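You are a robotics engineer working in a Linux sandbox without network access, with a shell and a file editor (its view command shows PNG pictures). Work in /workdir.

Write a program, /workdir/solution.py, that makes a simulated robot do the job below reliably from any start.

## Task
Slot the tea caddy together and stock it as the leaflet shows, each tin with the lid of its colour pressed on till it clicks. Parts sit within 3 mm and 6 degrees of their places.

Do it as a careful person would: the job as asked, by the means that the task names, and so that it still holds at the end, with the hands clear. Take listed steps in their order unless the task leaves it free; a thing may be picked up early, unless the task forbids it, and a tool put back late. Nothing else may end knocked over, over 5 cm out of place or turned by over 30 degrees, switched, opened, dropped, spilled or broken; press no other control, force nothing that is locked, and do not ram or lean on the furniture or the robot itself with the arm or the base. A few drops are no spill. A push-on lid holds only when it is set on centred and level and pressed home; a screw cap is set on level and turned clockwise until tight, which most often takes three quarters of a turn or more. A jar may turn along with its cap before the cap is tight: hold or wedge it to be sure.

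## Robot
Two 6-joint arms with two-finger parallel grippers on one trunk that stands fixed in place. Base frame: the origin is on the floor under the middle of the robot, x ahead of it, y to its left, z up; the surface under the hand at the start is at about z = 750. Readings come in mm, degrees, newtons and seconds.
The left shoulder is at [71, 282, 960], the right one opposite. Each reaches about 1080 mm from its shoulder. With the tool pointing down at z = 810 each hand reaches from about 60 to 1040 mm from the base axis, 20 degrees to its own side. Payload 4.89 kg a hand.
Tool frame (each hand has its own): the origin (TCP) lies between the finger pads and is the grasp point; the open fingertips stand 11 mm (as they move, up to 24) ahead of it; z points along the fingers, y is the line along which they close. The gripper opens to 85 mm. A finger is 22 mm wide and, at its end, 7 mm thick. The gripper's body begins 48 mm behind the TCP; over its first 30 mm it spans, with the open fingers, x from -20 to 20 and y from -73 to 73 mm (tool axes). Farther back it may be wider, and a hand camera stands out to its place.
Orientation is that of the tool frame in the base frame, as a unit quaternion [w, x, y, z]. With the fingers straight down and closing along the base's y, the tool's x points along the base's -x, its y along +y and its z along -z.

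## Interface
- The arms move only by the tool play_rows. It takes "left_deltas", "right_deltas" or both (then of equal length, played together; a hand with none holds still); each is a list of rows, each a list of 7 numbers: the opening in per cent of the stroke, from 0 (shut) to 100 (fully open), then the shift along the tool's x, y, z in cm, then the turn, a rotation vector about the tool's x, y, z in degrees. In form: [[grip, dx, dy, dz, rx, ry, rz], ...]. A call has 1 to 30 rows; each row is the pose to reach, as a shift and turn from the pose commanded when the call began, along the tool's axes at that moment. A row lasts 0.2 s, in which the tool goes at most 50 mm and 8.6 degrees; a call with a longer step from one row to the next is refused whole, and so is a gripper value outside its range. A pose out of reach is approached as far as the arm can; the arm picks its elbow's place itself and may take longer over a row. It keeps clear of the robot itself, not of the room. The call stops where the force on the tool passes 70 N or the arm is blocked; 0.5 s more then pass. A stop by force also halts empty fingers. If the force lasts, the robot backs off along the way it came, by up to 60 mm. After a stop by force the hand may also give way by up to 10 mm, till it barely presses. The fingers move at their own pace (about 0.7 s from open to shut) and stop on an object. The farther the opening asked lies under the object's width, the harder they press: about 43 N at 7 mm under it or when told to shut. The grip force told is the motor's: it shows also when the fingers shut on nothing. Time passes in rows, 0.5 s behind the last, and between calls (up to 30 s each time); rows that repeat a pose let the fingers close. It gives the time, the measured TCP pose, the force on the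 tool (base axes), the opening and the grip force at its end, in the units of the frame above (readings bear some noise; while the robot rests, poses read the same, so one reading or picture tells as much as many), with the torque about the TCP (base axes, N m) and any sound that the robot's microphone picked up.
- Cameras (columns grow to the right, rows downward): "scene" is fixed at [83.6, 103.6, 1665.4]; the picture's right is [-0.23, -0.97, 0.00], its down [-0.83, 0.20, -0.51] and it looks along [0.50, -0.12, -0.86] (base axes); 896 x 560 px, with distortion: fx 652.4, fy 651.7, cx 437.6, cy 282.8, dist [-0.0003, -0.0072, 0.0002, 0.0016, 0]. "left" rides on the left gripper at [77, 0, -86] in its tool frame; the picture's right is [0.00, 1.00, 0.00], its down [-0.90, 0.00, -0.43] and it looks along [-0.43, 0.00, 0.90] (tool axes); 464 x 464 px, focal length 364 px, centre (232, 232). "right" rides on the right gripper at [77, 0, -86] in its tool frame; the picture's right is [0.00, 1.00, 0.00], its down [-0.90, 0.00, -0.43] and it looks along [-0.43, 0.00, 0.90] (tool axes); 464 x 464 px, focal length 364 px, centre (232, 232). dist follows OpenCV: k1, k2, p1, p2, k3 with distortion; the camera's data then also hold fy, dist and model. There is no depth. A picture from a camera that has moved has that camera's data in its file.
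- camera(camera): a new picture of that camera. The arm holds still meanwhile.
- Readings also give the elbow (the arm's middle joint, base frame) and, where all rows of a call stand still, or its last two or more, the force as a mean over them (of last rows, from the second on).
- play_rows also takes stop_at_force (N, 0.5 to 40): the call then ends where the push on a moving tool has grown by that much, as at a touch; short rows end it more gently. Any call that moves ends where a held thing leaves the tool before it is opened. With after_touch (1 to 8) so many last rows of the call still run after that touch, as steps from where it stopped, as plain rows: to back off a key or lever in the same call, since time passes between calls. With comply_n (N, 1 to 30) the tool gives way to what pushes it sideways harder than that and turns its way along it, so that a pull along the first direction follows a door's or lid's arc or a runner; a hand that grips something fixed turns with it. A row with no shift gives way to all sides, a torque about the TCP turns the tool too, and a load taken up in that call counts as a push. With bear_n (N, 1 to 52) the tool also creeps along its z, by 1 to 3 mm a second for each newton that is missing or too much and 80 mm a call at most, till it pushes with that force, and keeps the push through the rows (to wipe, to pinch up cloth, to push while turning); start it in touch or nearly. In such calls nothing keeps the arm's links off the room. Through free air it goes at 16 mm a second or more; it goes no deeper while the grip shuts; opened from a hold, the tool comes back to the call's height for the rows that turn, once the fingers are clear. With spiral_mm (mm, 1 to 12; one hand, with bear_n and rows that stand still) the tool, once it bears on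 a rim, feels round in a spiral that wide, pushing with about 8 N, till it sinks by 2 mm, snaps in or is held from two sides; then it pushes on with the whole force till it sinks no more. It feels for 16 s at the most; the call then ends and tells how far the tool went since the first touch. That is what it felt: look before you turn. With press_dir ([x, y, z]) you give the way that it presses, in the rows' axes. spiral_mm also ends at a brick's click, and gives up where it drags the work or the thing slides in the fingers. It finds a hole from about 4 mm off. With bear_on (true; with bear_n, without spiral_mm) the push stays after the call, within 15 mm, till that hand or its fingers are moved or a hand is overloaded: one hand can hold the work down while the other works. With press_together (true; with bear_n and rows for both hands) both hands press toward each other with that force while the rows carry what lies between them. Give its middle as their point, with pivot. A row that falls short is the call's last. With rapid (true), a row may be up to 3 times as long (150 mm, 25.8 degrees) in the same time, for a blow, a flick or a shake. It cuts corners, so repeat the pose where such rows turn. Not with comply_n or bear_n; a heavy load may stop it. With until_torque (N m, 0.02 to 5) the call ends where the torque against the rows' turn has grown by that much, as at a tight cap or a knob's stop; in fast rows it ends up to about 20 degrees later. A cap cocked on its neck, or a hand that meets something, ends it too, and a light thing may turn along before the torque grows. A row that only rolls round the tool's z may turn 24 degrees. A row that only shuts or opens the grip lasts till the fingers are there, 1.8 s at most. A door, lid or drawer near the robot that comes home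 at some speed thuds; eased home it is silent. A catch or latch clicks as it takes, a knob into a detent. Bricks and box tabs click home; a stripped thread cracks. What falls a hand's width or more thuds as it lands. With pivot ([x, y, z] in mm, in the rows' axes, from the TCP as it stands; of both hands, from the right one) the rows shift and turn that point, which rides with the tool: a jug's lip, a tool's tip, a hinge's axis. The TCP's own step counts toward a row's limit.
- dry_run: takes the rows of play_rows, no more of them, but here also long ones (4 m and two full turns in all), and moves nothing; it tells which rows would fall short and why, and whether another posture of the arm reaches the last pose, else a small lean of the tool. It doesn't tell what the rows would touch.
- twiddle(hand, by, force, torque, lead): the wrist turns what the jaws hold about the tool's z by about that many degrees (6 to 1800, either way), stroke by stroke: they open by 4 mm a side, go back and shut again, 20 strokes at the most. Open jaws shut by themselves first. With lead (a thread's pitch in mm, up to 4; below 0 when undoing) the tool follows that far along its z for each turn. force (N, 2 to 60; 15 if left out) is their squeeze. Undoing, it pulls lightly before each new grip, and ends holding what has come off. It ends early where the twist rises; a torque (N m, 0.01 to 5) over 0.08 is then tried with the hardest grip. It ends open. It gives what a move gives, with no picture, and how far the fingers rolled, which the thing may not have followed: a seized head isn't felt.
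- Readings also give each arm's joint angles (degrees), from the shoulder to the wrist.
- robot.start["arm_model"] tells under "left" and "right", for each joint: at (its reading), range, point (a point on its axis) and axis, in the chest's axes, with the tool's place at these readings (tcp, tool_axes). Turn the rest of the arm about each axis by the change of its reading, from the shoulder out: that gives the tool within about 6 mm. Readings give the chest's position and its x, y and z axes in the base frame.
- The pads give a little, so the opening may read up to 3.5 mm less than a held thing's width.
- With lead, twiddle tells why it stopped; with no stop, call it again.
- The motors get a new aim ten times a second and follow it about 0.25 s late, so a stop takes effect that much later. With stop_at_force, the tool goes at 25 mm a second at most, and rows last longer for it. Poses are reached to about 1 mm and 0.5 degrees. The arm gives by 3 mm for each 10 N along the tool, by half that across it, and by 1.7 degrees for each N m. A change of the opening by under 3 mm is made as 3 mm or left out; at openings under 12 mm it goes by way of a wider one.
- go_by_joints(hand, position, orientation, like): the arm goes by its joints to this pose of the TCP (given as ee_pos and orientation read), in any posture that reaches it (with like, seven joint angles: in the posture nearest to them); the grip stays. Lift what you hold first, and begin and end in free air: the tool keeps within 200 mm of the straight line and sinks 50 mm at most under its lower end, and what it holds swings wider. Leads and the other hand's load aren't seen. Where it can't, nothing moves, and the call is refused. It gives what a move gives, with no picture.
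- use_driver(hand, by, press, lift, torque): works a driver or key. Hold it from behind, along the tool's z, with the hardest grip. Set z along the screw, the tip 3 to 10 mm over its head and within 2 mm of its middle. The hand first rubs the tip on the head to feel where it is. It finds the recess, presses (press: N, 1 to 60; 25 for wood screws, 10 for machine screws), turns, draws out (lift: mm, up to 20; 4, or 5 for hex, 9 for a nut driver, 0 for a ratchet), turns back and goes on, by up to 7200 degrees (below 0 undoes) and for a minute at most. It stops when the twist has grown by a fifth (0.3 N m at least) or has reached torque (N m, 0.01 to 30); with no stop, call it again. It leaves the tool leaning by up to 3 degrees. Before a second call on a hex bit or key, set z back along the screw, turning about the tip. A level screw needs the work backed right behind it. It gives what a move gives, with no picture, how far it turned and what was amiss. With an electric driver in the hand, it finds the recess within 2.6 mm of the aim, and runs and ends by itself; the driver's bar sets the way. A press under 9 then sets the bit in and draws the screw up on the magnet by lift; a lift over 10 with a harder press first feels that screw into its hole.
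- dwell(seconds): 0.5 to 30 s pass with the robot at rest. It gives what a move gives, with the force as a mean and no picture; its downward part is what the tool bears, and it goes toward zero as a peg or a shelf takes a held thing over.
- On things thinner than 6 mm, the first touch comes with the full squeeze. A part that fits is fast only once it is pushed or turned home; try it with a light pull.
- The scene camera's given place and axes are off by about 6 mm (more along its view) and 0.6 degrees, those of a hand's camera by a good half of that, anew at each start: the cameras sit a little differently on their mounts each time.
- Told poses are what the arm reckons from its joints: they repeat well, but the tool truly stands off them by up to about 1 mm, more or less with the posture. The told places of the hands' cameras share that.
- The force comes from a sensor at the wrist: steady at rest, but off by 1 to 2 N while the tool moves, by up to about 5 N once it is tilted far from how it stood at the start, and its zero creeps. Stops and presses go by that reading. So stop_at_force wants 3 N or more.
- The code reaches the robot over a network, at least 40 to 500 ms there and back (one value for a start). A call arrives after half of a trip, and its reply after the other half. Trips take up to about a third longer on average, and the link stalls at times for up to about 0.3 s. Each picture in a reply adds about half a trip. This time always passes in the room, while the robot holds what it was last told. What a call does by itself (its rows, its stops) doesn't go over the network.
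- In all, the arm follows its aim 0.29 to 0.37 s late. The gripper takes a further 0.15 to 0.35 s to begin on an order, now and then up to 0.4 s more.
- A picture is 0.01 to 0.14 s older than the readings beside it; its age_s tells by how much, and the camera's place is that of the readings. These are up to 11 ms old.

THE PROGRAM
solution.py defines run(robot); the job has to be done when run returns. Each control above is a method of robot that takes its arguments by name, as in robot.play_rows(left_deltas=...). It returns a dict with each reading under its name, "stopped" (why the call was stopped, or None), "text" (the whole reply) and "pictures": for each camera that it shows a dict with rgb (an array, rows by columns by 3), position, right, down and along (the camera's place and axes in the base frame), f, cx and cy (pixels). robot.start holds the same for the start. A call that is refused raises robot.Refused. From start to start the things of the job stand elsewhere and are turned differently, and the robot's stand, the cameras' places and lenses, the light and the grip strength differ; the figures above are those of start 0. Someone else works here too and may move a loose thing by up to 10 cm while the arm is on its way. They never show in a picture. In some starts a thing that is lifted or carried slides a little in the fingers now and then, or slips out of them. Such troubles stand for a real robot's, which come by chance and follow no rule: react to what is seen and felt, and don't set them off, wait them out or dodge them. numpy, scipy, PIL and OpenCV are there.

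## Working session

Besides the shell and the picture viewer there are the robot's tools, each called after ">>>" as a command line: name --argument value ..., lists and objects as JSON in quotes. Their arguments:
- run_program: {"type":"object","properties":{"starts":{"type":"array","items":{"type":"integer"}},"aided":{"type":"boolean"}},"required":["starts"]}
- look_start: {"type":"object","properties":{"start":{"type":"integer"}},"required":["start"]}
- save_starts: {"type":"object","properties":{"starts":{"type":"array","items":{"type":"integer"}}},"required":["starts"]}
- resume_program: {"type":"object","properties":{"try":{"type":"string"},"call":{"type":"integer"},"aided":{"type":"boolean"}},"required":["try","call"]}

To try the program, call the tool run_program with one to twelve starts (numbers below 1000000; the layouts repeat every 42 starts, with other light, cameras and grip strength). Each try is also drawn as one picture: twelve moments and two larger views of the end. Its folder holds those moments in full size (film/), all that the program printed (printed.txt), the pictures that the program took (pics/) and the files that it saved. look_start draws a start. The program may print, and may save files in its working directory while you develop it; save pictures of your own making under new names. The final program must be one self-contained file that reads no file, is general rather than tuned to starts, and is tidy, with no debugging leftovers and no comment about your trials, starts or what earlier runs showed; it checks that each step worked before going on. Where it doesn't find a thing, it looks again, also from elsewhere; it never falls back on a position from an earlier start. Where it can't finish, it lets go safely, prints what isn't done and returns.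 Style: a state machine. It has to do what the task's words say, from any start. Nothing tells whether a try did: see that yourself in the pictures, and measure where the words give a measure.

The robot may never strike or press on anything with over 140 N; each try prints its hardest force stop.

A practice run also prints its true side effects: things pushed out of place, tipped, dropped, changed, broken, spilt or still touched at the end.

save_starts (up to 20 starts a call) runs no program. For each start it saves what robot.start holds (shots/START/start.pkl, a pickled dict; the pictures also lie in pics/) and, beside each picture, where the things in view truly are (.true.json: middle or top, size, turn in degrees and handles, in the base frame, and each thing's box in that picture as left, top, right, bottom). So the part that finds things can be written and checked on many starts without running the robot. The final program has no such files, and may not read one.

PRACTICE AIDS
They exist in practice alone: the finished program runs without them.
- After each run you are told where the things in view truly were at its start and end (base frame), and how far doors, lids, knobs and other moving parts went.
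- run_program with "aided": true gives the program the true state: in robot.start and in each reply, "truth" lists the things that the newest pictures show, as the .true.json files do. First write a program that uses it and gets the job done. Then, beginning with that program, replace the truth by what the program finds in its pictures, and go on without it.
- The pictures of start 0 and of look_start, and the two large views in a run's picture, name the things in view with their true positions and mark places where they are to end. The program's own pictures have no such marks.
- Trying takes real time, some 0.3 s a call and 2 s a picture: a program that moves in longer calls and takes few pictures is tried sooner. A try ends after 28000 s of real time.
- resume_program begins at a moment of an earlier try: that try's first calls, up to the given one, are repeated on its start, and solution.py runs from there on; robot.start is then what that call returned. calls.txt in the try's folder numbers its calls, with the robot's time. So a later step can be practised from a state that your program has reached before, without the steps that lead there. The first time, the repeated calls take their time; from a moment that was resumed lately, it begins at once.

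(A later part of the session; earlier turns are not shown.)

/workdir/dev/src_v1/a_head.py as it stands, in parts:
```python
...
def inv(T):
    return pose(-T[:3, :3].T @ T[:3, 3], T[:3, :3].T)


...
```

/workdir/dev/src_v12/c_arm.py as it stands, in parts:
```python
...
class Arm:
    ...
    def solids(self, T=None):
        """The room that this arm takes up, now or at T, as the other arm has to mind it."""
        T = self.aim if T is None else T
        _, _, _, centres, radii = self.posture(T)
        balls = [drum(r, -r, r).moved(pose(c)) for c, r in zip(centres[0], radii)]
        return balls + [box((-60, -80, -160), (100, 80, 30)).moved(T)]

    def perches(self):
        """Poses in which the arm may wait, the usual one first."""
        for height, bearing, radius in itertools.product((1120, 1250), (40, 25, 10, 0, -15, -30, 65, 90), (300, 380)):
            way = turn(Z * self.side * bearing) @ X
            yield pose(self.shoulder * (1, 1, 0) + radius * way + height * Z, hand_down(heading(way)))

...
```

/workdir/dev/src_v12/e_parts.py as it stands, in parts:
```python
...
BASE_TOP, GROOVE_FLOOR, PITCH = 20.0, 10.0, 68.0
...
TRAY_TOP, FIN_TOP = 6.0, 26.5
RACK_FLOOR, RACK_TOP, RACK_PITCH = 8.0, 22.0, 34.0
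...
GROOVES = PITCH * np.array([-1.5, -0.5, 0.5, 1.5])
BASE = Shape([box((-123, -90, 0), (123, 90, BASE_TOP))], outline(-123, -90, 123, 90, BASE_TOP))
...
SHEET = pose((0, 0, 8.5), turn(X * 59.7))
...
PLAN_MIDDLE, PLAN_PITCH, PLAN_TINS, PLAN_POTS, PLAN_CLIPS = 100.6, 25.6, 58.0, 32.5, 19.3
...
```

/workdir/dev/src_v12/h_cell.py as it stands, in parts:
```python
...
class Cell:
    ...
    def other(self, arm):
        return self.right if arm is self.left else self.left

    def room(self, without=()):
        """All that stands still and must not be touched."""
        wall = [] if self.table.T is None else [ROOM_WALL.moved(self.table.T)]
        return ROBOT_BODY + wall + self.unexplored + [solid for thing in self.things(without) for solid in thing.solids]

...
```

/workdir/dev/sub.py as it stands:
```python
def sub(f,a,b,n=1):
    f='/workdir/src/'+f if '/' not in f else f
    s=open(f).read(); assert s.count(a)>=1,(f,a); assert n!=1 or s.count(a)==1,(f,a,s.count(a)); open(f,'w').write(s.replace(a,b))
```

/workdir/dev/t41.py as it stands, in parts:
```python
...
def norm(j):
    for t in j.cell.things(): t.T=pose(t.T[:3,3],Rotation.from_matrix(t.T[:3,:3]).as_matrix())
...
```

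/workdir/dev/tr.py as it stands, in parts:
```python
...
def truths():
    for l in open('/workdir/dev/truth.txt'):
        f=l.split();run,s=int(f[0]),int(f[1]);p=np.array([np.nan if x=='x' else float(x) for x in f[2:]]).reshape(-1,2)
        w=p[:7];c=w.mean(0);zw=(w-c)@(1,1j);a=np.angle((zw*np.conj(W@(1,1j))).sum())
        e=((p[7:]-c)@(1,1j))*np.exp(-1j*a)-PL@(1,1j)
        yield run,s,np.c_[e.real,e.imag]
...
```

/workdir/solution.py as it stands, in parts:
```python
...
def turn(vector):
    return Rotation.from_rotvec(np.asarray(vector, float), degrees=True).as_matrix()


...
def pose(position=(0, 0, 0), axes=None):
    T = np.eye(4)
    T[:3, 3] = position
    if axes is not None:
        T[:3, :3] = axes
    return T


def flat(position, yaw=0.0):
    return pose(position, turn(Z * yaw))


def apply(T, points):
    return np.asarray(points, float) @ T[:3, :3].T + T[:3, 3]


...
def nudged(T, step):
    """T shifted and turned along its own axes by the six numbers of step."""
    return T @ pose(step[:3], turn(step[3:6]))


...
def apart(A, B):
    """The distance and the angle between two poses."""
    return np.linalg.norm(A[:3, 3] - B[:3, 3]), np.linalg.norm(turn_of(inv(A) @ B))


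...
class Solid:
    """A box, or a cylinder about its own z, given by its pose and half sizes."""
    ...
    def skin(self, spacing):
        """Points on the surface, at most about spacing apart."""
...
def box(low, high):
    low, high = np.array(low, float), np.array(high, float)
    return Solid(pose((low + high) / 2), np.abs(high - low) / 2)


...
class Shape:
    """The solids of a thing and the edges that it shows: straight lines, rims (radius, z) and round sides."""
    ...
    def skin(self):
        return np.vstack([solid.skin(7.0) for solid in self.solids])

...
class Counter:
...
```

```bash
cd /workdir/dev; cat > t1.py <<'E'
from tr import *
A=[(r,s,np.hypot(*e.T)) for r,s,e in truths()]
for r,s,e in A: print(r,s,e.round(1),np.nanmax(e).round(1))
E
python t1.py | tail -45; cat ../src/h_cell.py
```

```text
44 227 [nan 1.3 0.3 1.4 2.2 0.7 0.4 1.4] 2.2
44 228 [1.1 0.9 1.3 1.  0.2 0.9 0.3 1. ] 1.3
44 229 [1.3 1.5 0.3 0.8 1.3 0.9 2.3 0.5] 2.3
44 230 [nan 1.5 0.8 0.2 0.6 1.2 0.5 0.5] 1.5
44 231 [nan 0.6 1.2 0.3 0.4 1.  0.8 0.8] 1.2
44 232 [0.2 1.6 0.2 1.  0.8 1.1 0.8 1.4] 1.6
44 233 [1.2 1.8 1.7 0.8 1.  0.9 0.8 0.4] 1.8
44 234 [0.8 0.5 0.7 0.1 0.7 0.3 0.4 0.8] 0.8
44 235 [1.1 0.4 1.  1.2 1.2 1.4 0.6 0.3] 1.4
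44 236 [1.1 1.2 0.3 0.8 0.4 0.8 1.3 0.3] 1.3
44 237 [1.1 0.8 2.  1.2 0.7 1.8 0.6 0.8] 2.0
44 238 [nan 1.3 1.3 1.4 0.2 0.2 0.3 0.7] 1.4

# ---------------------------------------------------------------- the robot among its things

SLIDING = (5, 5, 8)


def upright(T):
    return T[2, 2] > 0.8


class Thing:
    """A part or a fixture: what it is, where it was last seen and, while it is held, how it sits in the hand."""

    def __init__(self, name, shape, T=None, colour=None):
        self.name, self.shape, self.T, self.colour = name, shape, T, colour
        self.in_hand, self.width, self.lost_at, self.seen = None, None, None, True

    @property
    def solids(self):
        return [] if self.T is None else self.shape.at(self.T)

    @property
    def middle(self):
        return self.solids[0].T[:3, 3]

    def lies_under(self, point):
        return self.solids[0].distance(point * (1, 1, 0) + self.middle[2] * Z) < 0.1


class Cell:
    """Both arms and all that is known of the room round them."""

    def __init__(self, robot):
        self.robot, self.readings = robot, dict(robot.start)
        self.arms = [Arm(robot, hand, self.readings) for hand in HANDS]
        self.left, self.right = self.arms
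        self.table = Thing("table", TABLE)
        self.base = Thing("base", BASE)
        self.tray = Thing("tray", TRAY)
        self.rack = Thing("rack", RACK)
        self.leaflet = Thing("leaflet", LEAFLET)
        self.parts = []
        self.unexplored = [box((260, -1500, 0), (1800, 1500, TABLE_Z + 220))]

    def things(self, without=()):
        everything = [self.table, self.base, self.tray, self.rack, self.leaflet] + self.parts
        return [t for t in everything if t.T is not None and t.in_hand is None and t not in without]

    def hiders(self, without=()):
        return [solid for thing in self.things((self.table, *without)) for solid in thing.solids]

    def other(self, arm):
        return self.right if arm is self.left else self.left

    def room(self, without=()):
        """All that stands still and must not be touched."""
        wall = [] if self.table.T is None else [ROOM_WALL.moved(self.table.T)]
        return ROBOT_BODY + wall + self.unexplored + [solid for thing in self.things(without) for solid in thing.solids]

    def go(self, arm, goal, grip=None):
        """Takes a free way to goal, parking the other arm first, and elsewhere if it is still in the way."""
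        other, room = self.other(arm), self.room()

        def way_past(T):
            return arm.route(goal, room + other.solids(T)) if arm.keeps_off(goal, other.solids(T), -ARM_MARGIN / 2) else None

        if self.table.T is not None and not other.parked:
            self.park(other)
        way = way_past(other.aim)
        if way is None and self.table.T is not None and arm.route(goal, room):
            self.park(other, lambda T: arm.keeps_off(goal, other.solids(T), 20) and way_past(T))
            way = way_past(other.aim)
        if way is None:
            raise NoWay(f"the {arm.hand} arm finds no free way")
        arm.parked = False
        arm.move(*way, grip=grip)

    def park(self, arm, suits=lambda T: True):
        """Draws an arm back to its own side."""
        room = self.room()
        for goal in arm.perches():
            way = arm.keeps_off(goal, room, 15) and suits(goal) and arm.route(goal, room + self.other(arm).solids())
            if way:
                arm.move(*way)
                break
        arm.parked = True

    def vantages(self, arm, target, distance, without=(), leans=(-25, -10, 5, 20, 35), unlike=(), spread=30.0,
                 toward=None, size=15.0):
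        """Tool poses, the handiest first, from which the hand's camera has the target in clear sight.

        The line of sight differs by about spread from those of the views in unlike and is near the direction toward."""
        mount = nudged(CAMERA_MOUNT, arm.mount)
        poses, costs = [], []
        for yaw, lean, scale, aside in itertools.product(range(0, 360, 15), leans, (1.0, 1.25), (0, 14)):
            axes = hand_down(yaw, lean)
            sight = axes @ turn(Y * aside) @ mount[:3, 2]
            T = pose(target - sight * distance * scale - axes @ mount[:3, 3], axes)
            gap, angle = apart(arm.aim, T)
            cost = gap / 200 + angle / 45 + 8 * (scale - 1) + aside / 20 + abs(lean) / 60
            cost += sum(max(0, spread - angle_between(sight, target - view.eye)) / 3 for view in unlike)
            costs.append(cost + (0 if toward is None else angle_between(sight, toward) / 3))
            poses.append(T)
        poses, costs = np.array(poses), np.array(costs)
        other, hiders = self.other(arm), self.hiders(without)
        room = self.room() + (other.solids() if other.parked else [] if self.table.T is None else other.solids(next(other.perches())))
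        spare = arm.arm_clearance(poses, room)
        marks = target + size * np.array([X, -X, Y, -Y, 0 * Z])
        for i in np.flatnonzero(spare > 0):
            eye = apply(poses[i], mount[:3, 3])
            costs[i] += 12 * np.any([solid.hides(eye, marks) for solid in hiders] + [marks[:, 0] > np.inf], 0).mean()
        for i in costs.argsort():
            if spare[i] > 0 and arm.keeps_off(poses[i], room):
                yield poses[i]

    def look(self, arm, target, distance, **options):
        """A view of the target from this hand's camera."""
        for T in itertools.islice(self.vantages(arm, np.asarray(target, float), distance, **options), 12):
            try:
                self.go(arm, T)
                in_the_way = distance > 350 and arm.load is None and arm.opening < 50
                if in_the_way and arm.hand_clearance(T, hand_points(STROKE), self.room())[0] > 15:
                    arm.set_grip(STROKE)
                return arm.picture()
            except NoWay:
                continue
        raise NoWay(f"the {arm.hand} hand finds no place to look from")

    def calibrate(self, arm):
        """Fits the camera's mount, and the base's pose with it, to views of the base from several sides."""
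        views = []
        for bearing, slant, x, y in ((0, 0, 90, 0), (0, 0, -90, 0), (-90, 30, 60, 0), (0, 30, 0, 60), (90, 30, -60, 0),
                                     (180, 30, 0, -60)):
            toward = self.base.T[:3, :3] @ turn(Z * bearing) @ turn(-Y * slant) @ -Z
            views.append(self.look(arm, apply(self.base.T, (x, y, BASE_TOP)), 300, without=[self.base], toward=toward,
                                   leans=(-25, 5)))
        first = arm is self.left
        slack, hiders, fits = (8, 8, 3, 0.1, 0.1, 3) if first else (2, 2, 1.5, 0.1, 0.1, 0.2), self.hiders([self.base]), []
        for depth in (0, -6, 6):
            arm.mount = np.r_[0, 0, depth, 0, 0, 0.0]
            T, outline_support = refine(BASE, self.base.T, views, slack, hiders, (12, 8, 5, 3, 2, 1.5), arm)
            _, support = refine(GROOVED_BASE, T, views, np.zeros(6), hiders, (1.5,))
            fits.append((T, (support + outline_support) / 2, arm.mount))
        T, support, arm.mount = max(fits, key=merit_of)
        gap, angle = apart(T, self.base.T)
        if support < 0.55 or not first and (gap > 5 or angle > 0.8):
            arm.mount = np.zeros(6)
            raise Trouble(f"the {arm.hand} camera does not bear out the base")
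        if first:
            self.base.T = T
        else:
            shift = self.base.T[:3, 3] - T[:3, 3]
            arm.shift, arm.aim = arm.shift + shift, shifted(arm.aim, shift)
        arm.calibrated = True
        return views

    def balance(self, arm, views):
        """Notes what tint the tray's grey has for this hand's camera."""
        x, y = np.meshgrid(np.arange(-122, 123, 5.0), np.arange(-112, 138, 5.0))
        points, hiders = apply(self.tray.T, np.stack([x, y, TRAY_TOP + 0 * x], -1).reshape(-1, 3)), self.hiders([self.tray])
        tints = np.vstack([lookup(view.tint, view.project(points[view.sees(points, hiders)])) for view in views])
        if len(tints) < 100:
            raise Trouble(f"the {arm.hand} camera does not show the tray")
        spread = np.abs(tints - np.median(tints, 0)).max(1)
        arm.grey = np.median(tints[spread <= np.percentile(spread, 70)], 0)

    def platforms(self):
        return [thing.solids[0] for thing in (self.tray, self.base, self.rack)]

    def woodwork(self):
        return [solid for thing in self.things() if thing is self.base or thing.shape in RACK_WALLS for solid in thing.solids]

    def riders(self, carrier):
        """The parts that stand on or in the base or the rack."""
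        return [part for part in self.things() if part in self.parts and carrier.lies_under(part.middle)]

    def walled(self, carrier):
        """The shape of the base or the rack together with the walls that stand in it, and all that may hide them."""
        walls = [part for part in self.riders(carrier) if part.shape in RACK_WALLS and part.seen and upright(part.T)]
        parts = [(carrier.shape, np.eye(4))] + [(wall.shape, inv(carrier.T) @ wall.T) for wall in walls]
        return joined(parts, 4), self.hiders([carrier] + walls)

    def shift(self, carrier, T):
        """Notes a new pose of the base or the rack; what stands on it goes along."""
        for part in self.riders(carrier):
            part.T = T @ inv(carrier.T) @ part.T
        carrier.T = T

    def follow(self, carrier, views):
        """Notes just where the views show the base or the rack. Returns False if they show that it is not there."""
        shape, hiders = self.walled(carrier)
        if sum(len(shape.edges(carrier.T, view, hiders)[0]) for view in views) < 40:
            return True
        slack = (1, 1, 0, 0, 0, 0.4)
        T, support = refine(shape, carrier.T, views, slack, hiders, (4, 2.5, 1.5))
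        pushed = sweep(shape, carrier.T, views, hiders, x=(7.5, 1.25), y=(7.5, 1.25), rz=(4, 1))
        pushed, better = refine(shape, pushed, views, slack, hiders, (2.5, 1.5))
        if better > max(support + 0.08, SURE):
            T, support = pushed, better
        if support > SURE:
            self.shift(carrier, T)
        return support > 0.55

    def relocate(self, arm, carrier):
        """Finds the base or the rack again after it has been moved."""
        shape, hiders = self.walled(carrier)
        if carrier is self.base and len(shape.solids) == 1:
            shape = GROOVED_BASE
        known, views = self.unexplored, []
        self.unexplored = known + [drum(260, 0, 130).moved(carrier.T)]
        try:
            for _ in range(3):
                views.append(self.look(arm, carrier.middle, 440, without=[carrier], unlike=views, spread=20, toward=-Z))
        finally:
            self.unexplored = known
        coarse = sweep(shape, carrier.T, views[:2], hiders, x=(114, 6), y=(114, 6), rz=(30, 2.5))
        fine = sweep(shape, coarse, views, hiders, x=(6, 1.5), y=(6, 1.5), rz=(2.4, 0.6))
        T, support = max((refine(shape, start, views, (5, 5, 0, 0, 0, 2), hiders, (4, 3, 2, 1.5))
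                          for start in (carrier.T, coarse, fine)), key=merit_of)
        if support < SEEN:
            raise Lost(f"the {carrier.name} is not to be found")
        self.shift(carrier, T)

    def has_moved(self, arm, carrier, views):
        """Keeps up with the base or the rack. Returns whether it had to be found in a new place."""
        before = carrier.T
        if self.follow(carrier, views):
            return False
        self.relocate(arm, carrier)
        return max(apart(before, carrier.T)) > 2

    def fit_from(self, thing, T, views, play=None):
        return fit_loose(thing.shape, thing.colour, T, views, self.hiders([thing]), play, expected=thing.T is not None)

    def fit(self, thing, views):
        """The pose of a thing near where it is thought to be, and how well the views bear it out."""
        found = self.fit_from(thing, thing.T, views)
        if found[1] < CLEAR:
            T = sweep(thing.shape, thing.T, views, self.hiders([thing]), x=(6, 1.5), y=(6, 1.5), z=(4.5, 1.5))
            found = max(found, self.fit_from(thing, T, views), key=merit_of)
        return self.grounded(thing, *found, views)

    def fit_level(self, thing, T, views, play=SLIDING):
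        """Like fit, for a thing that has the height and the tilt of T and so much play round it."""
        found = self.fit_from(thing, T, views, play)
        if found[1] < CLEAR:
            T = sweep(thing.shape, T, views, self.hiders([thing]), flat(T[:3, 3], heading(T[:3, 0])),
                      x=(1.5 * play[0], 1.5), y=(1.5 * play[1], 1.5))
            found = max(found, self.fit_from(thing, T, views, play), key=merit_of)
        return found

    def grounded(self, thing, T, merit, views):
        """The pose and merit of a loose thing, made to rest flat on the table or the tray if the views allow that."""
        up = T[:3, np.abs(T[2, :3]).argmax()]
        up = unit(Z - T[2, 2] * T[:3, 2]) if thing.shape.solids[0].cylinder and abs(T[2, 2]) < 0.5 else up * np.sign(up[2])
        level = pose(T[:3, 3], turn(unit(np.cross(up, Z)) * angle_between(up, Z)) @ T[:3, :3])
        rest = resting(thing.shape, level, self.platforms())[0]
        slotted = thing.shape in RACK_WALLS and upright(T)
        if slotted or apart(rest, level)[1] > 0.1 or abs(rest[2, 3] - level[2, 3]) > 5 or up[2] < 0.98:
            return T, merit
        found = self.fit_from(thing, rest, views, SLIDING)
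        return found if found[1] > merit - 0.08 else (T, merit)

    def fit_held(self, thing, view):
        """How the thing sits in the fingers now, as it may have slid in them, mostly downward; None if that is not seen."""
        view.held, start, pads = [], view.tool @ thing.in_hand, view.tool @ pose(12 * Z)
        slack = (1.5, 1, 1.5, 1, 1.5, 0.3)
        T, support = refine(thing.shape, start, [view], slack, reaches=(5, 3, 2), about=pads)
        if support < 0.8:
            slid = sweep(thing.shape, start, [view], about=pads, x=(14, 1), z=(14, 1), ry=(20, 2))
            slid, better = refine(thing.shape, slid, [view], slack, reaches=(4, 3, 2), about=pads)
            x, y, z = apply(slid @ inv(start), pads[:3, 3]) - pads[:3, 3]
            astray = np.linalg.norm((x, y, max(z, 0)))
            if better > support + 0.12 + 0.07 * max(astray - 3, 0):
                T, support = slid, better
        view.held = thing.shape.at(T)
        slide = inv(pads) @ T @ inv(start) @ pads
        step = np.r_[slide[:3, 3], turn_of(slide)] * (1, 0, 1, 0, 1, 0)
        return inv(view.tool) @ stepped(start, step, pads) if support > SEEN else None

    def find(self, thing, views, guess=None):
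        """The likeliest pose of a part whose place is not known, and its merit."""
        def showing(T):
            return nearest_views(views, T[:3, 3] + 20 * Z, 5, hiders)

        wall, hiders = thing.shape in RACK_WALLS, self.hiders([self.tray])
        found = self.find_slotted(thing, views) if wall else self.find_standing(thing, views)
        if guess is not None:
            found = max(found, self.fit_from(thing, guess, showing(guess)), key=merit_of)
        if found[1] < CLEAR and thing.lost_at is not None and thing.shape is not CLIP:
            found = max(found, find_fallen(thing.shape, thing.colour, thing.lost_at, views, self.table.T, self.platforms(),
                                           hiders, self.woodwork() * wall), key=merit_of)
        return found if found[0] is None else self.grounded(thing, *found, showing(found[0]))

    def find_standing(self, thing, views):
        def search(*searched):
            return find_loose(thing.shape, thing.colour, views, self.table.T, self.platforms(), self.tray.solids[1:],
                              self.hiders(searched))

        found = search(self.tray)
        if found[1] < SEEN and thing.lost_at is not None:
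            T, merit = search(self.tray, self.base, self.rack)
            found = (T, merit) if merit > SURE else found
        return found

    def find_slotted(self, wall, views):
        slots = [self.rack.T @ rack_slot(i) for i in range(len(RACK_WALLS))]
        slots += [self.base.T @ place for shape, place in WALL_PLACES if shape is wall.shape]
        found = [(None, 0.0)]
        for slot in slots:
            if nearest(slot[:3, 3] + 20 * Z, self.woodwork()) > 8:
                T = sweep(wall.shape, slot, views, self.hiders(), x=(40, 2), rx=(8, 2))
                found.append(fit_apart(wall.shape, wall.colour, T, views, self.hiders(), self.woodwork()))
        return max(found, key=merit_of)

    def amiss(self, parts, views):
        """Those of the parts whose places the views show without them."""
        def missing(part):
            hiders, skin = self.hiders([part]), apply(part.T, part.shape.skin)
            showing = [view for view in views if view.sees(skin, hiders).mean() > 0.6]
            return showing and colour_share(part.shape, part.T, part.colour, showing, hiders, True) < 0.2

        return [part for part in parts if missing(part)]

    def inspect(self, arm, thing, unlike=()):
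        """A close and slanted view of a thing: of a flat one from the side of a face, of a lying one from an end."""
        solid = thing.solids[0]
        across = solid.T[:3, 1] if upright(solid.T) else solid.T[:3, 2]
        eye = unlike[-1].eye if unlike else arm.shoulder
        across = across * np.sign(across @ (thing.middle - eye)) * (-1 if unlike else 1)
        if not solid.cylinder and upright(solid.T):
            toward = 0.5 * across - Z
        else:
            toward = 0.9 * across - Z if abs(solid.T[2, 2]) < 0.8 else None
        for scale in (1.0, 1.5):
            try:
                return self.look(arm, thing.middle + 0.5 * solid.half[2] * Z, scale * (190 + solid.half.max()), without=[thing],
                                 toward=toward, unlike=unlike, size=0.6 * min(solid.half[0], 25))
            except NoWay:
                continue
        raise NoWay(f"the {thing.name} cannot be looked at")
```

```bash
cd /workdir; ./build.sh; awk 'length>130' solution.py | wc -l; awk '{ if (length>m) m=length } END {print m}' solution.py; grep -n -i -E "print\(|open\(|pickle|debug|trial|earlier|TODO" solution.py; python -m pyflakes solution.py 2>&1 | head; cat > /tmp/unused.py <<'E'
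import ast,re,collections
src=open('/workdir/solution.py').read();t=ast.parse(src)
names=collections.Counter(re.findall(r'[A-Za-z_]\w*',src))
for n in ast.walk(t):
    if isinstance(n,(ast.FunctionDef,ast.ClassDef)) and names[n.name]<2: print('unused',n.name)
for n in t.body:
    if isinstance(n,ast.Assign):
        for x in ast.walk(n.targets[0]):
            if isinstance(x,ast.Name) and names[x.id]<2: print('unused',x.id)
E
python /tmp/unused.py; sed -n 140,290p src/c_arm.py
```

```text
12
135
2388:                print(f"The {arm.hand} hand could not be taken clear: {trouble}.")
2391:            print(f"Not done: {', '.join(undone) or 'the whole job'} ({self.trouble}).")
2393:            print("The caddy is put together and stocked.")
python3.13: No module named pyflakes
unused run
unused PLAN_CLIPS
        if self.load is not None:
            points = np.vstack([points, apply(self.load.in_hand, self.load.shape.skin)])
        return points

    def route(self, goal, solids, start=None, points=None):
        """Poses to pass on a free way to goal, or None. What the hand holds is kept well over the table if it can be."""
        start = self.aim if start is None else start
        points = self.swept() if points is None else points
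        ends = np.array([start, goal])
        need_hand = np.minimum(self.hand_clearance(ends, points, solids) - 0.5, 18.0)
        need_arm = min(self.arm_clearance(ends, solids).min() - 1, 0.0)
        if self.arm_clearance(goal, solids)[0] < -ARM_MARGIN / 2:
            return None

        def free(A, B):
            path = np.array([A] + self.leg(A, B, 12.0))
            if np.abs(np.diff(self.posture(path)[2])).max() > 90:
                return False
            if A is start and need_arm < -100:
                path = path[np.argmax(self.posture(path)[0] > 0):]
            if self.arm_clearance(path, solids).min() < max(need_arm, -100):
                return False
            away = np.linalg.norm(path[:, None, :3, 3] - ends[:, :3, 3], axis=-1)
            need = np.minimum((need_hand + 0.15 * np.maximum(away - 70, 0)).min(1), 18.0)
            return (self.hand_clearance(path, points, solids) >= need).all()

        def exits(T, height):
            rise = max(height - T[2, 3], 0.0)
            inward = unit((self.shoulder - T[:3, 3]) * (1, 1, 0))
            for way in (Z, Z + 0.35 * inward, T[:3, 2] / min(T[2, 2], -0.5), Z + inward, Z - 0.5 * inward):
                yield shifted(T, rise * way)

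        def inland(place):
            return nearest(place * (1, 1, 0) + (TABLE_Z - 20) * Z + 130 * np.array([X, -X, Y, -Y]), solids).max() < 1

        if free(start, goal):
            return [goal]
        middles = [self.shoulder + turn(-Z * self.side * bearing) @ (radius * X)
                   for bearing, radius in itertools.product((30, 55, 5), (520, 380))]
        rounds = [middles] if self.load is None else [[ends[:, :3, 3].mean(0), *filter(inland, middles)], middles]
        for places, height in itertools.product(rounds, (900.0, 960.0, 1030.0, 1110.0)):
            up = next((T for T in exits(start, height) if free(start, T)), None)
            over = next((T for T in exits(goal, height) if free(T, goal)), None)
            if up is None or over is None:
                continue
            if free(up, over):
                return [up, over, goal]
            for place in places:
                first, second = (lifted(pose(place, T[:3, :3]), height + 40) for T in (up, over))
                if free(up, first) and free(first, second) and free(second, over):
                    return [up, first, second, over, goal]
        return None

    def play(self, poses, grip=None, **options):
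        """One call of rows through these poses. Returns why it stopped, or None."""
        self.grip = self.grip if grip is None else min(grip, STROKE)
        steps = [inv(self.aim) @ T for T in poses]
        rows = [[100 * self.grip / STROKE, *map(float, D[:3, 3] / 10), *map(float, turn_of(D))] for D in steps]
        reply = self.robot.play_rows(**{self.hand + "_deltas": rows}, **options)
        self.readings.update(reply)
        self.heard += re.findall(r"heard: (.*)", reply["text"])
        stopped, tool = reply["stopped"], self.tool
        if stopped and "row's line" in stopped:
            line = [between(A, B, s) for A, B in zip([self.aim] + poses, poses) for s in np.linspace(0, 1, 21)]
            self.aim = min(line, key=lambda T: sum(apart(T, tool)))
        else:
            self.aim = tool if stopped else poses[-1]
        return stopped

    def heard_click(self):
        return any("snap" in sound or "click" in sound for sound in self.heard)

    def settle(self):
        """In free air the arm stands where it was sent; if it does not, go on from where it is."""
        gap, angle = apart(self.aim, self.tool)
        if gap > 1.6 or angle > 0.8:
            self.play([self.aim] * 2)
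            gap, angle = apart(self.aim, self.tool)
            if gap > 1.6 or angle > 0.8:
                self.aim = self.tool

    def move(self, *goals, grip=None, step=ROW_SHIFT):
        """Goes through the poses in free air, easing into each."""
        for _ in range(2):
            path = []
            for A, B in zip((self.aim,) + goals, goals):
                if max(apart(A, B)) > 0.05 or B is goals[-1]:
                    leg = self.leg(A, B, step)
                    path += leg[:-1] + [between(([A] + leg)[-2], B, 0.7), B]
            while path:
                count = min(len(path), CALL_ROWS)
                while np.abs(np.cumsum([apart(A, B)[1] for A, B in zip([self.aim] + path, path[:count])]))[-1] > 170:
                    count -= 1
                stopped = self.play(path[:count], grip)
                path = path[count:]
                self.check_load()
                if stopped:
                    raise Trouble(f"the {self.hand} arm {stopped}")
            self.settle()
            if apart(self.aim, goals[-1])[0] < 0.01:
                return
            goals = goals[-1:]
        if apart(self.tool, goals[-1])[0] > 3:
            self.fall_short(goals[-1])

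    def bar(self, goal):
        """Notes a posture that the arm has turned out not to get to, so that the next plan does not count on it."""
        self.barred.append(self.posture(goal)[3][0])

    def fall_short(self, goal):
        self.bar(goal)
        self.aim = self.tool
        raise NoWay(f"the {self.hand} arm fell short of its goal")

    def holds(self, width, slack=0.0):
        """Whether the fingers have stopped on something of about that width, which may lie askew between them."""
        return width - min(6.0, 0.6 * width) < self.opening < width + 3 + 1.5 * slack

    def check_load(self):
        if self.load is not None and not self.holds(self.load.width):
            raise Trouble(f"the {self.load.name} slipped out of the fingers")

        self.play([self.aim], opening)

    def feel(self, *goals, force, step):
        """Goes through the poses until the push has grown by force. Returns whether it touched."""
        path, stopped = [T for A, B in zip((self.aim,) + goals, goals) for T in self.leg(A, B, step)], None
        while path and not stopped:
            stopped, path = self.play(path[:CALL_ROWS], stop_at_force=force), path[CALL_ROWS:]
            self.check_load()
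        if "robot's body" in (stopped or "") or not stopped and apart(self.aim, self.tool)[0] > 4 + np.linalg.norm(self.force) / 2:
            self.fall_short(goals[-1])
        return bool(stopped)

    def grope(self, radius):
        """Bears down lightly and feels round in a spiral until what is held sinks in."""
        down = self.aim[:3, :3].T @ -Z
        self.play([self.aim] * 2, bear_n=10, spiral_mm=radius, press_dir=[float(v) for v in down])
        self.aim = self.tool
        self.check_load()

    def picture(self):
        picture = self.robot.camera(camera=self.hand)["pictures"][self.hand]
        self.note_offset(picture)
        view = View({**picture, "position": picture["position"] + self.shift}, self)
        if apart(self.aim, view.tool)[0] < 1.6:
            self.aim = between(self.aim, view.tool, 0.3)
        return view
```

```bash
cd /workdir; awk 'length>130 {print FILENAME": "FNR": "$0}' src/*.py; grep -n "PLAN_" src/*.py; grep -n "def read_leaflet" -A42 src/g_stock.py src/f_find.py | cut -d- -f3- | cut -c1-150
```

```text
src/c_arm.py: 271:         if "robot's body" in (stopped or "") or not stopped and apart(self.aim, self.tool)[0] > 4 + np.linalg.norm(self.force) / 2:
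src/e_parts.py: 40:         lines += [((x, y, floor), (x, y, lead)) for x in ends[1:-1]] + [((x - 2.2, y, floor), (x + 2.2, y, floor)) for x in notches]
src/e_parts.py: 56: GROOVED_BASE = Shape(BASE.solids, BASE.lines + [((x + s, -78, BASE_TOP), (x + s, 78, BASE_TOP)) for x in GROOVES for s in (-3, 3)])
src/e_parts.py: 75: TRAY = Shape([box((-130, -145, 0), (130, 145, TRAY_TOP))] + [box((x - 20, -124, 0), (x + 20, -119.4, FIN_TOP)) for x in (-80, 4, 88)],
src/f_find.py: 15:     stripes = np.clip(3 * (ndimage.grey_closing(value, 5) - value), 0, 1) * ndimage.minimum_filter(ndimage.grey_closing(board, 5), 5)
src/f_find.py: 72:         points = apply(leaflet @ SHEET, np.stack([PLAN_MIDDLE + shift + column * PLAN_PITCH + x * half_width, height + y, 0 * x], -1))
src/g_stock.py: 72:     return Solid(body.T, 0.85 * body.half, body.cylinder).skin(spacing) @ poses[:, :3, :3].transpose(0, 2, 1) + poses[:, None, :3, 3]
src/g_stock.py: 155:     return max((fit_loose(shape, colour, best_of(shape, colour, poses, views, known), views, known) for poses in starts), key=merit_of)
src/h_cell.py: 106:         room = self.room() + (other.solids() if other.parked else [] if self.table.T is None else other.solids(next(other.perches())))
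src/i_plan.py: 93: TWISTING_GRASPS = [Grasp(grasp.tool, grasp.width, grasp.cost + abs(yaw) / 5, flat((0, 0, 0), yaw), 40 * abs(np.sin(np.radians(yaw))))
src/i_plan.py: 229:         places = [cell.rack.T @ flat((x, 0, RACK_TOP + 2.5), yaw) @ pose(-height / 2 * Y, turn(X * (90 + tilt))) @ pose(-height * Z)
src/z_job.py: 428:             return lambda along, up, angle: self.destination @ nudged(end, (along, 0, up, 0, angle, 0)) @ inv(end) @ inv(wall.in_hand)
src/e_parts.py:84:PLAN_MIDDLE, PLAN_PITCH, PLAN_TINS, PLAN_POTS, PLAN_CLIPS = 100.6, 25.6, 58.0, 32.5, 19.3
src/f_find.py:72:        points = apply(leaflet @ SHEET, np.stack([PLAN_MIDDLE + shift + column * PLAN_PITCH + x * half_width, height + y, 0 * x], -1))
src/f_find.py:86:    tins, pots = row(PLAN_TINS, 8, TEA_COLOURS), row(PLAN_POTS, 8, POT_COLOURS)
src/f_find.py:63:def read_leaflet(leaflet, views, hiders):
    """Finds the plan on the leaflet by its row of lids.

    Returns the leaflet's pose and, from left to right, the colours of the tins and of the pots; None where they are not clear."""
    shifts = np.arange(-60, 61, 2.0)

    def row(height, half_width, colours):
        """For each shift and each order of the colours: how much each of the three places shows its colour."""
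        shift, column, x, y = np.meshgrid(shifts, (-1, 0, 1), np.linspace(-1, 1, 5), np.linspace(-5, 5, 5), indexing="ij")
        points = apply(leaflet @ SHEET, np.stack([PLAN_MIDDLE + shift + column * PLAN_PITCH + x * half_width, height + y, 0 * x], -1))
        votes, counts = 0, 0.5
        for view in views:
            seen, uv = view.sees(points.reshape(-1, 3), hiders).reshape(x.shape), view.project(points)
            votes = votes + np.stack([(lookup(view.likeness(colour), uv) * seen).mean((2, 3)) for colour in colours], -1)
            counts = counts + seen.mean((2, 3))[..., None]
        return np.stack([(votes / counts)[:, range(3), order] for order in orders], 1)

    def best(shares, colours, least):
        ranking = np.argsort(-shares.sum(1))
        lead = shares[ranking[0]].sum() - shares[ranking[1]].sum()
        return [colours[i] for i in orders[ranking[0]]] if lead > 0.15 and shares[ranking[0]].min() > least else None

    orders = list(itertools.permutations(range(3)))
    tins, pots = row(PLAN_TINS, 8, TEA_COLOURS), row(PLAN_POTS, 8, POT_COLOURS)
    at = tins.prod(2).max(1).argmax()
    return leaflet @ pose(shifts[at] * X), best(tins[at], TEA_COLOURS, 0.3), best(pots[at], POT_COLOURS, 0.06)
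```

```bash
cd /workdir/dev; cat > t2.py <<'E'
from sub import sub
sub('e_parts.py','PLAN_MIDDLE, PLAN_PITCH, PLAN_TINS, PLAN_POTS, PLAN_CLIPS = 100.6, 25.6, 58.0, 32.5, 19.3','PLAN_MIDDLE, PLAN_PITCH, PLAN_TINS, PLAN_POTS = 100.6, 25.6, 58.0, 32.5')
sub('c_arm.py','''        if "robot's body" in (stopped or "") or not stopped and apart(self.aim, self.tool)[0] > 4 + np.linalg.norm(self.force) / 2:
''','''        lagging = apart(self.aim, self.tool)[0] > 4 + np.linalg.norm(self.force) / 2
        if "robot's body" in (stopped or "") or not stopped and lagging:
''')
sub('e_parts.py','''        lines += [((x, y, floor), (x, y, lead)) for x in ends[1:-1]] + [((x - 2.2, y, floor), (x + 2.2, y, floor)) for x in notches]
''','''        lines += [((x, y, floor), (x, y, lead)) for x in ends[1:-1]]
        lines += [((x - 2.2, y, floor), (x + 2.2, y, floor)) for x in notches]
''')
sub('e_parts.py','''GROOVED_BASE = Shape(BASE.solids, BASE.lines + [((x + s, -78, BASE_TOP), (x + s, 78, BASE_TOP)) for x in GROOVES for s in (-3, 3)])''',
'''GROOVED_BASE = Shape(BASE.solids,
                     BASE.lines + [((x + s, -78, BASE_TOP), (x + s, 78, BASE_TOP)) for x in GROOVES for s in (-3, 3)])''')
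sub('e_parts.py','''TRAY = Shape([box((-130, -145, 0), (130, 145, TRAY_TOP))] + [box(''','''TRAY = Shape([box((-130, -145, 0), (130, 145, TRAY_TOP))]
             + [box(''')
sub('f_find.py','''    stripes = np.clip(3 * (ndimage.grey_closing(value, 5) - value), 0, 1) * ndimage.minimum_filter(ndimage.grey_closing(board, 5), 5)''',
'''    stripes = (np.clip(3 * (ndimage.grey_closing(value, 5) - value), 0, 1)
               * ndimage.minimum_filter(ndimage.grey_closing(board, 5), 5))''')
sub('f_find.py','''        points = apply(leaflet @ SHEET, np.stack([PLAN_MIDDLE + shift + column * PLAN_PITCH + x * half_width, height + y, 0 * x], -1))''',
'''        across = PLAN_MIDDLE + shift + column * PLAN_PITCH + x * half_width
        points = apply(leaflet @ SHEET, np.stack([across, height + y, 0 * x], -1))''')
sub('g_stock.py','''    return Solid(body.T, 0.85 * body.half, body.cylinder).skin(spacing) @ poses[:, :3, :3].transpose(0, 2, 1) + poses[:, None, :3, 3]''',
'''    points = Solid(body.T, 0.85 * body.half, body.cylinder).skin(spacing)
    return points @ poses[:, :3, :3].transpose(0, 2, 1) + poses[:, None, :3, 3]''')
sub('g_stock.py','''views, known), views, known) for poses in starts), key=merit_of)''','''views, known), views, known) for poses in starts),
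               key=merit_of)''')
sub('h_cell.py','''        room = self.room() + (other.solids() if other.parked else [] if self.table.T is None else other.solids(next(other.perches())))
''','''        room = self.room()
        if other.parked or self.table.T is not None:
            room += other.solids(None if other.parked else next(other.perches()))
''')
sub('i_plan.py','''flat((0, 0, 0), yaw), 40 * abs(np.sin(np.radians(yaw))))
''','''flat((0, 0, 0), yaw),
                         40 * abs(np.sin(np.radians(yaw))))
''')
sub('i_plan.py','''        places = [cell.rack.T @ flat((x, 0, RACK_TOP + 2.5), yaw) @ pose(-height / 2 * Y, turn(X * (90 + tilt))) @ pose(-height * Z)
''','''        places = [cell.rack.T @ flat((x, 0, RACK_TOP + 2.5), yaw) @ pose(-height / 2 * Y, turn(X * (90 + tilt)))
                  @ pose(-height * Z)
''')
sub('z_job.py','''            return lambda along, up, angle: self.destination @ nudged(end, (along, 0, up, 0, angle, 0)) @ inv(end) @ inv(wall.in_hand)
''','''            tool = inv(wall.in_hand @ end)
            return lambda along, up, angle: self.destination @ nudged(end, (along, 0, up, 0, angle, 0)) @ tool
''')
E
python t2.py; cd ..; ./build.sh; awk 'length>130' solution.py | wc -l; cat src/g_stock.py | sed -n 60,80p; grep -n "def room" -A5 src/h_cell.py
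```

```text
0

def stances(shape, place, platforms, stance):
    """Poses in which a thing may rest, turned by stance, with its middle near this place."""
    oblong = not shape.solids[0].cylinder or stance[2, 2] < 0.5
    span, step = (12, 2) if shape is CLIP else (27, 3)
    level = pose_grid(pose(place), x=(span, step), y=(span, step), **({"rz": (90, 7.5)} if oblong else {}))
    return resting(shape, level @ pose(axes=stance) @ pose(-shape.solids[0].T[:3, 3]), platforms)


def innards(shape, poses, spacing):
    """For each pose, points a little inside the thing's body."""
    body = shape.solids[0]
    points = Solid(body.T, 0.85 * body.half, body.cylinder).skin(spacing)
    return points @ poses[:, :3, :3].transpose(0, 2, 1) + poses[:, None, :3, 3]


def best_of(shape, colour, poses, views, hiders):
    """Of many poses near each other, the one whose edges fit best among those that cover enough of the colour."""
    groups = np.round(poses[:, :3, 0] / 0.5) @ (1, 10, 100)
    scores = np.zeros(len(poses))
    for group in np.unique(groups):
55:    def room(self, without=()):
56-        """All that stands still and must not be touched."""
57-        wall = [] if self.table.T is None else [ROOM_WALL.moved(self.table.T)]
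58-        return ROBOT_BODY + wall + self.unexplored + [solid for thing in self.things(without) for solid in thing.solids]
59-
60-    def go(self, arm, goal, grip=None):
```

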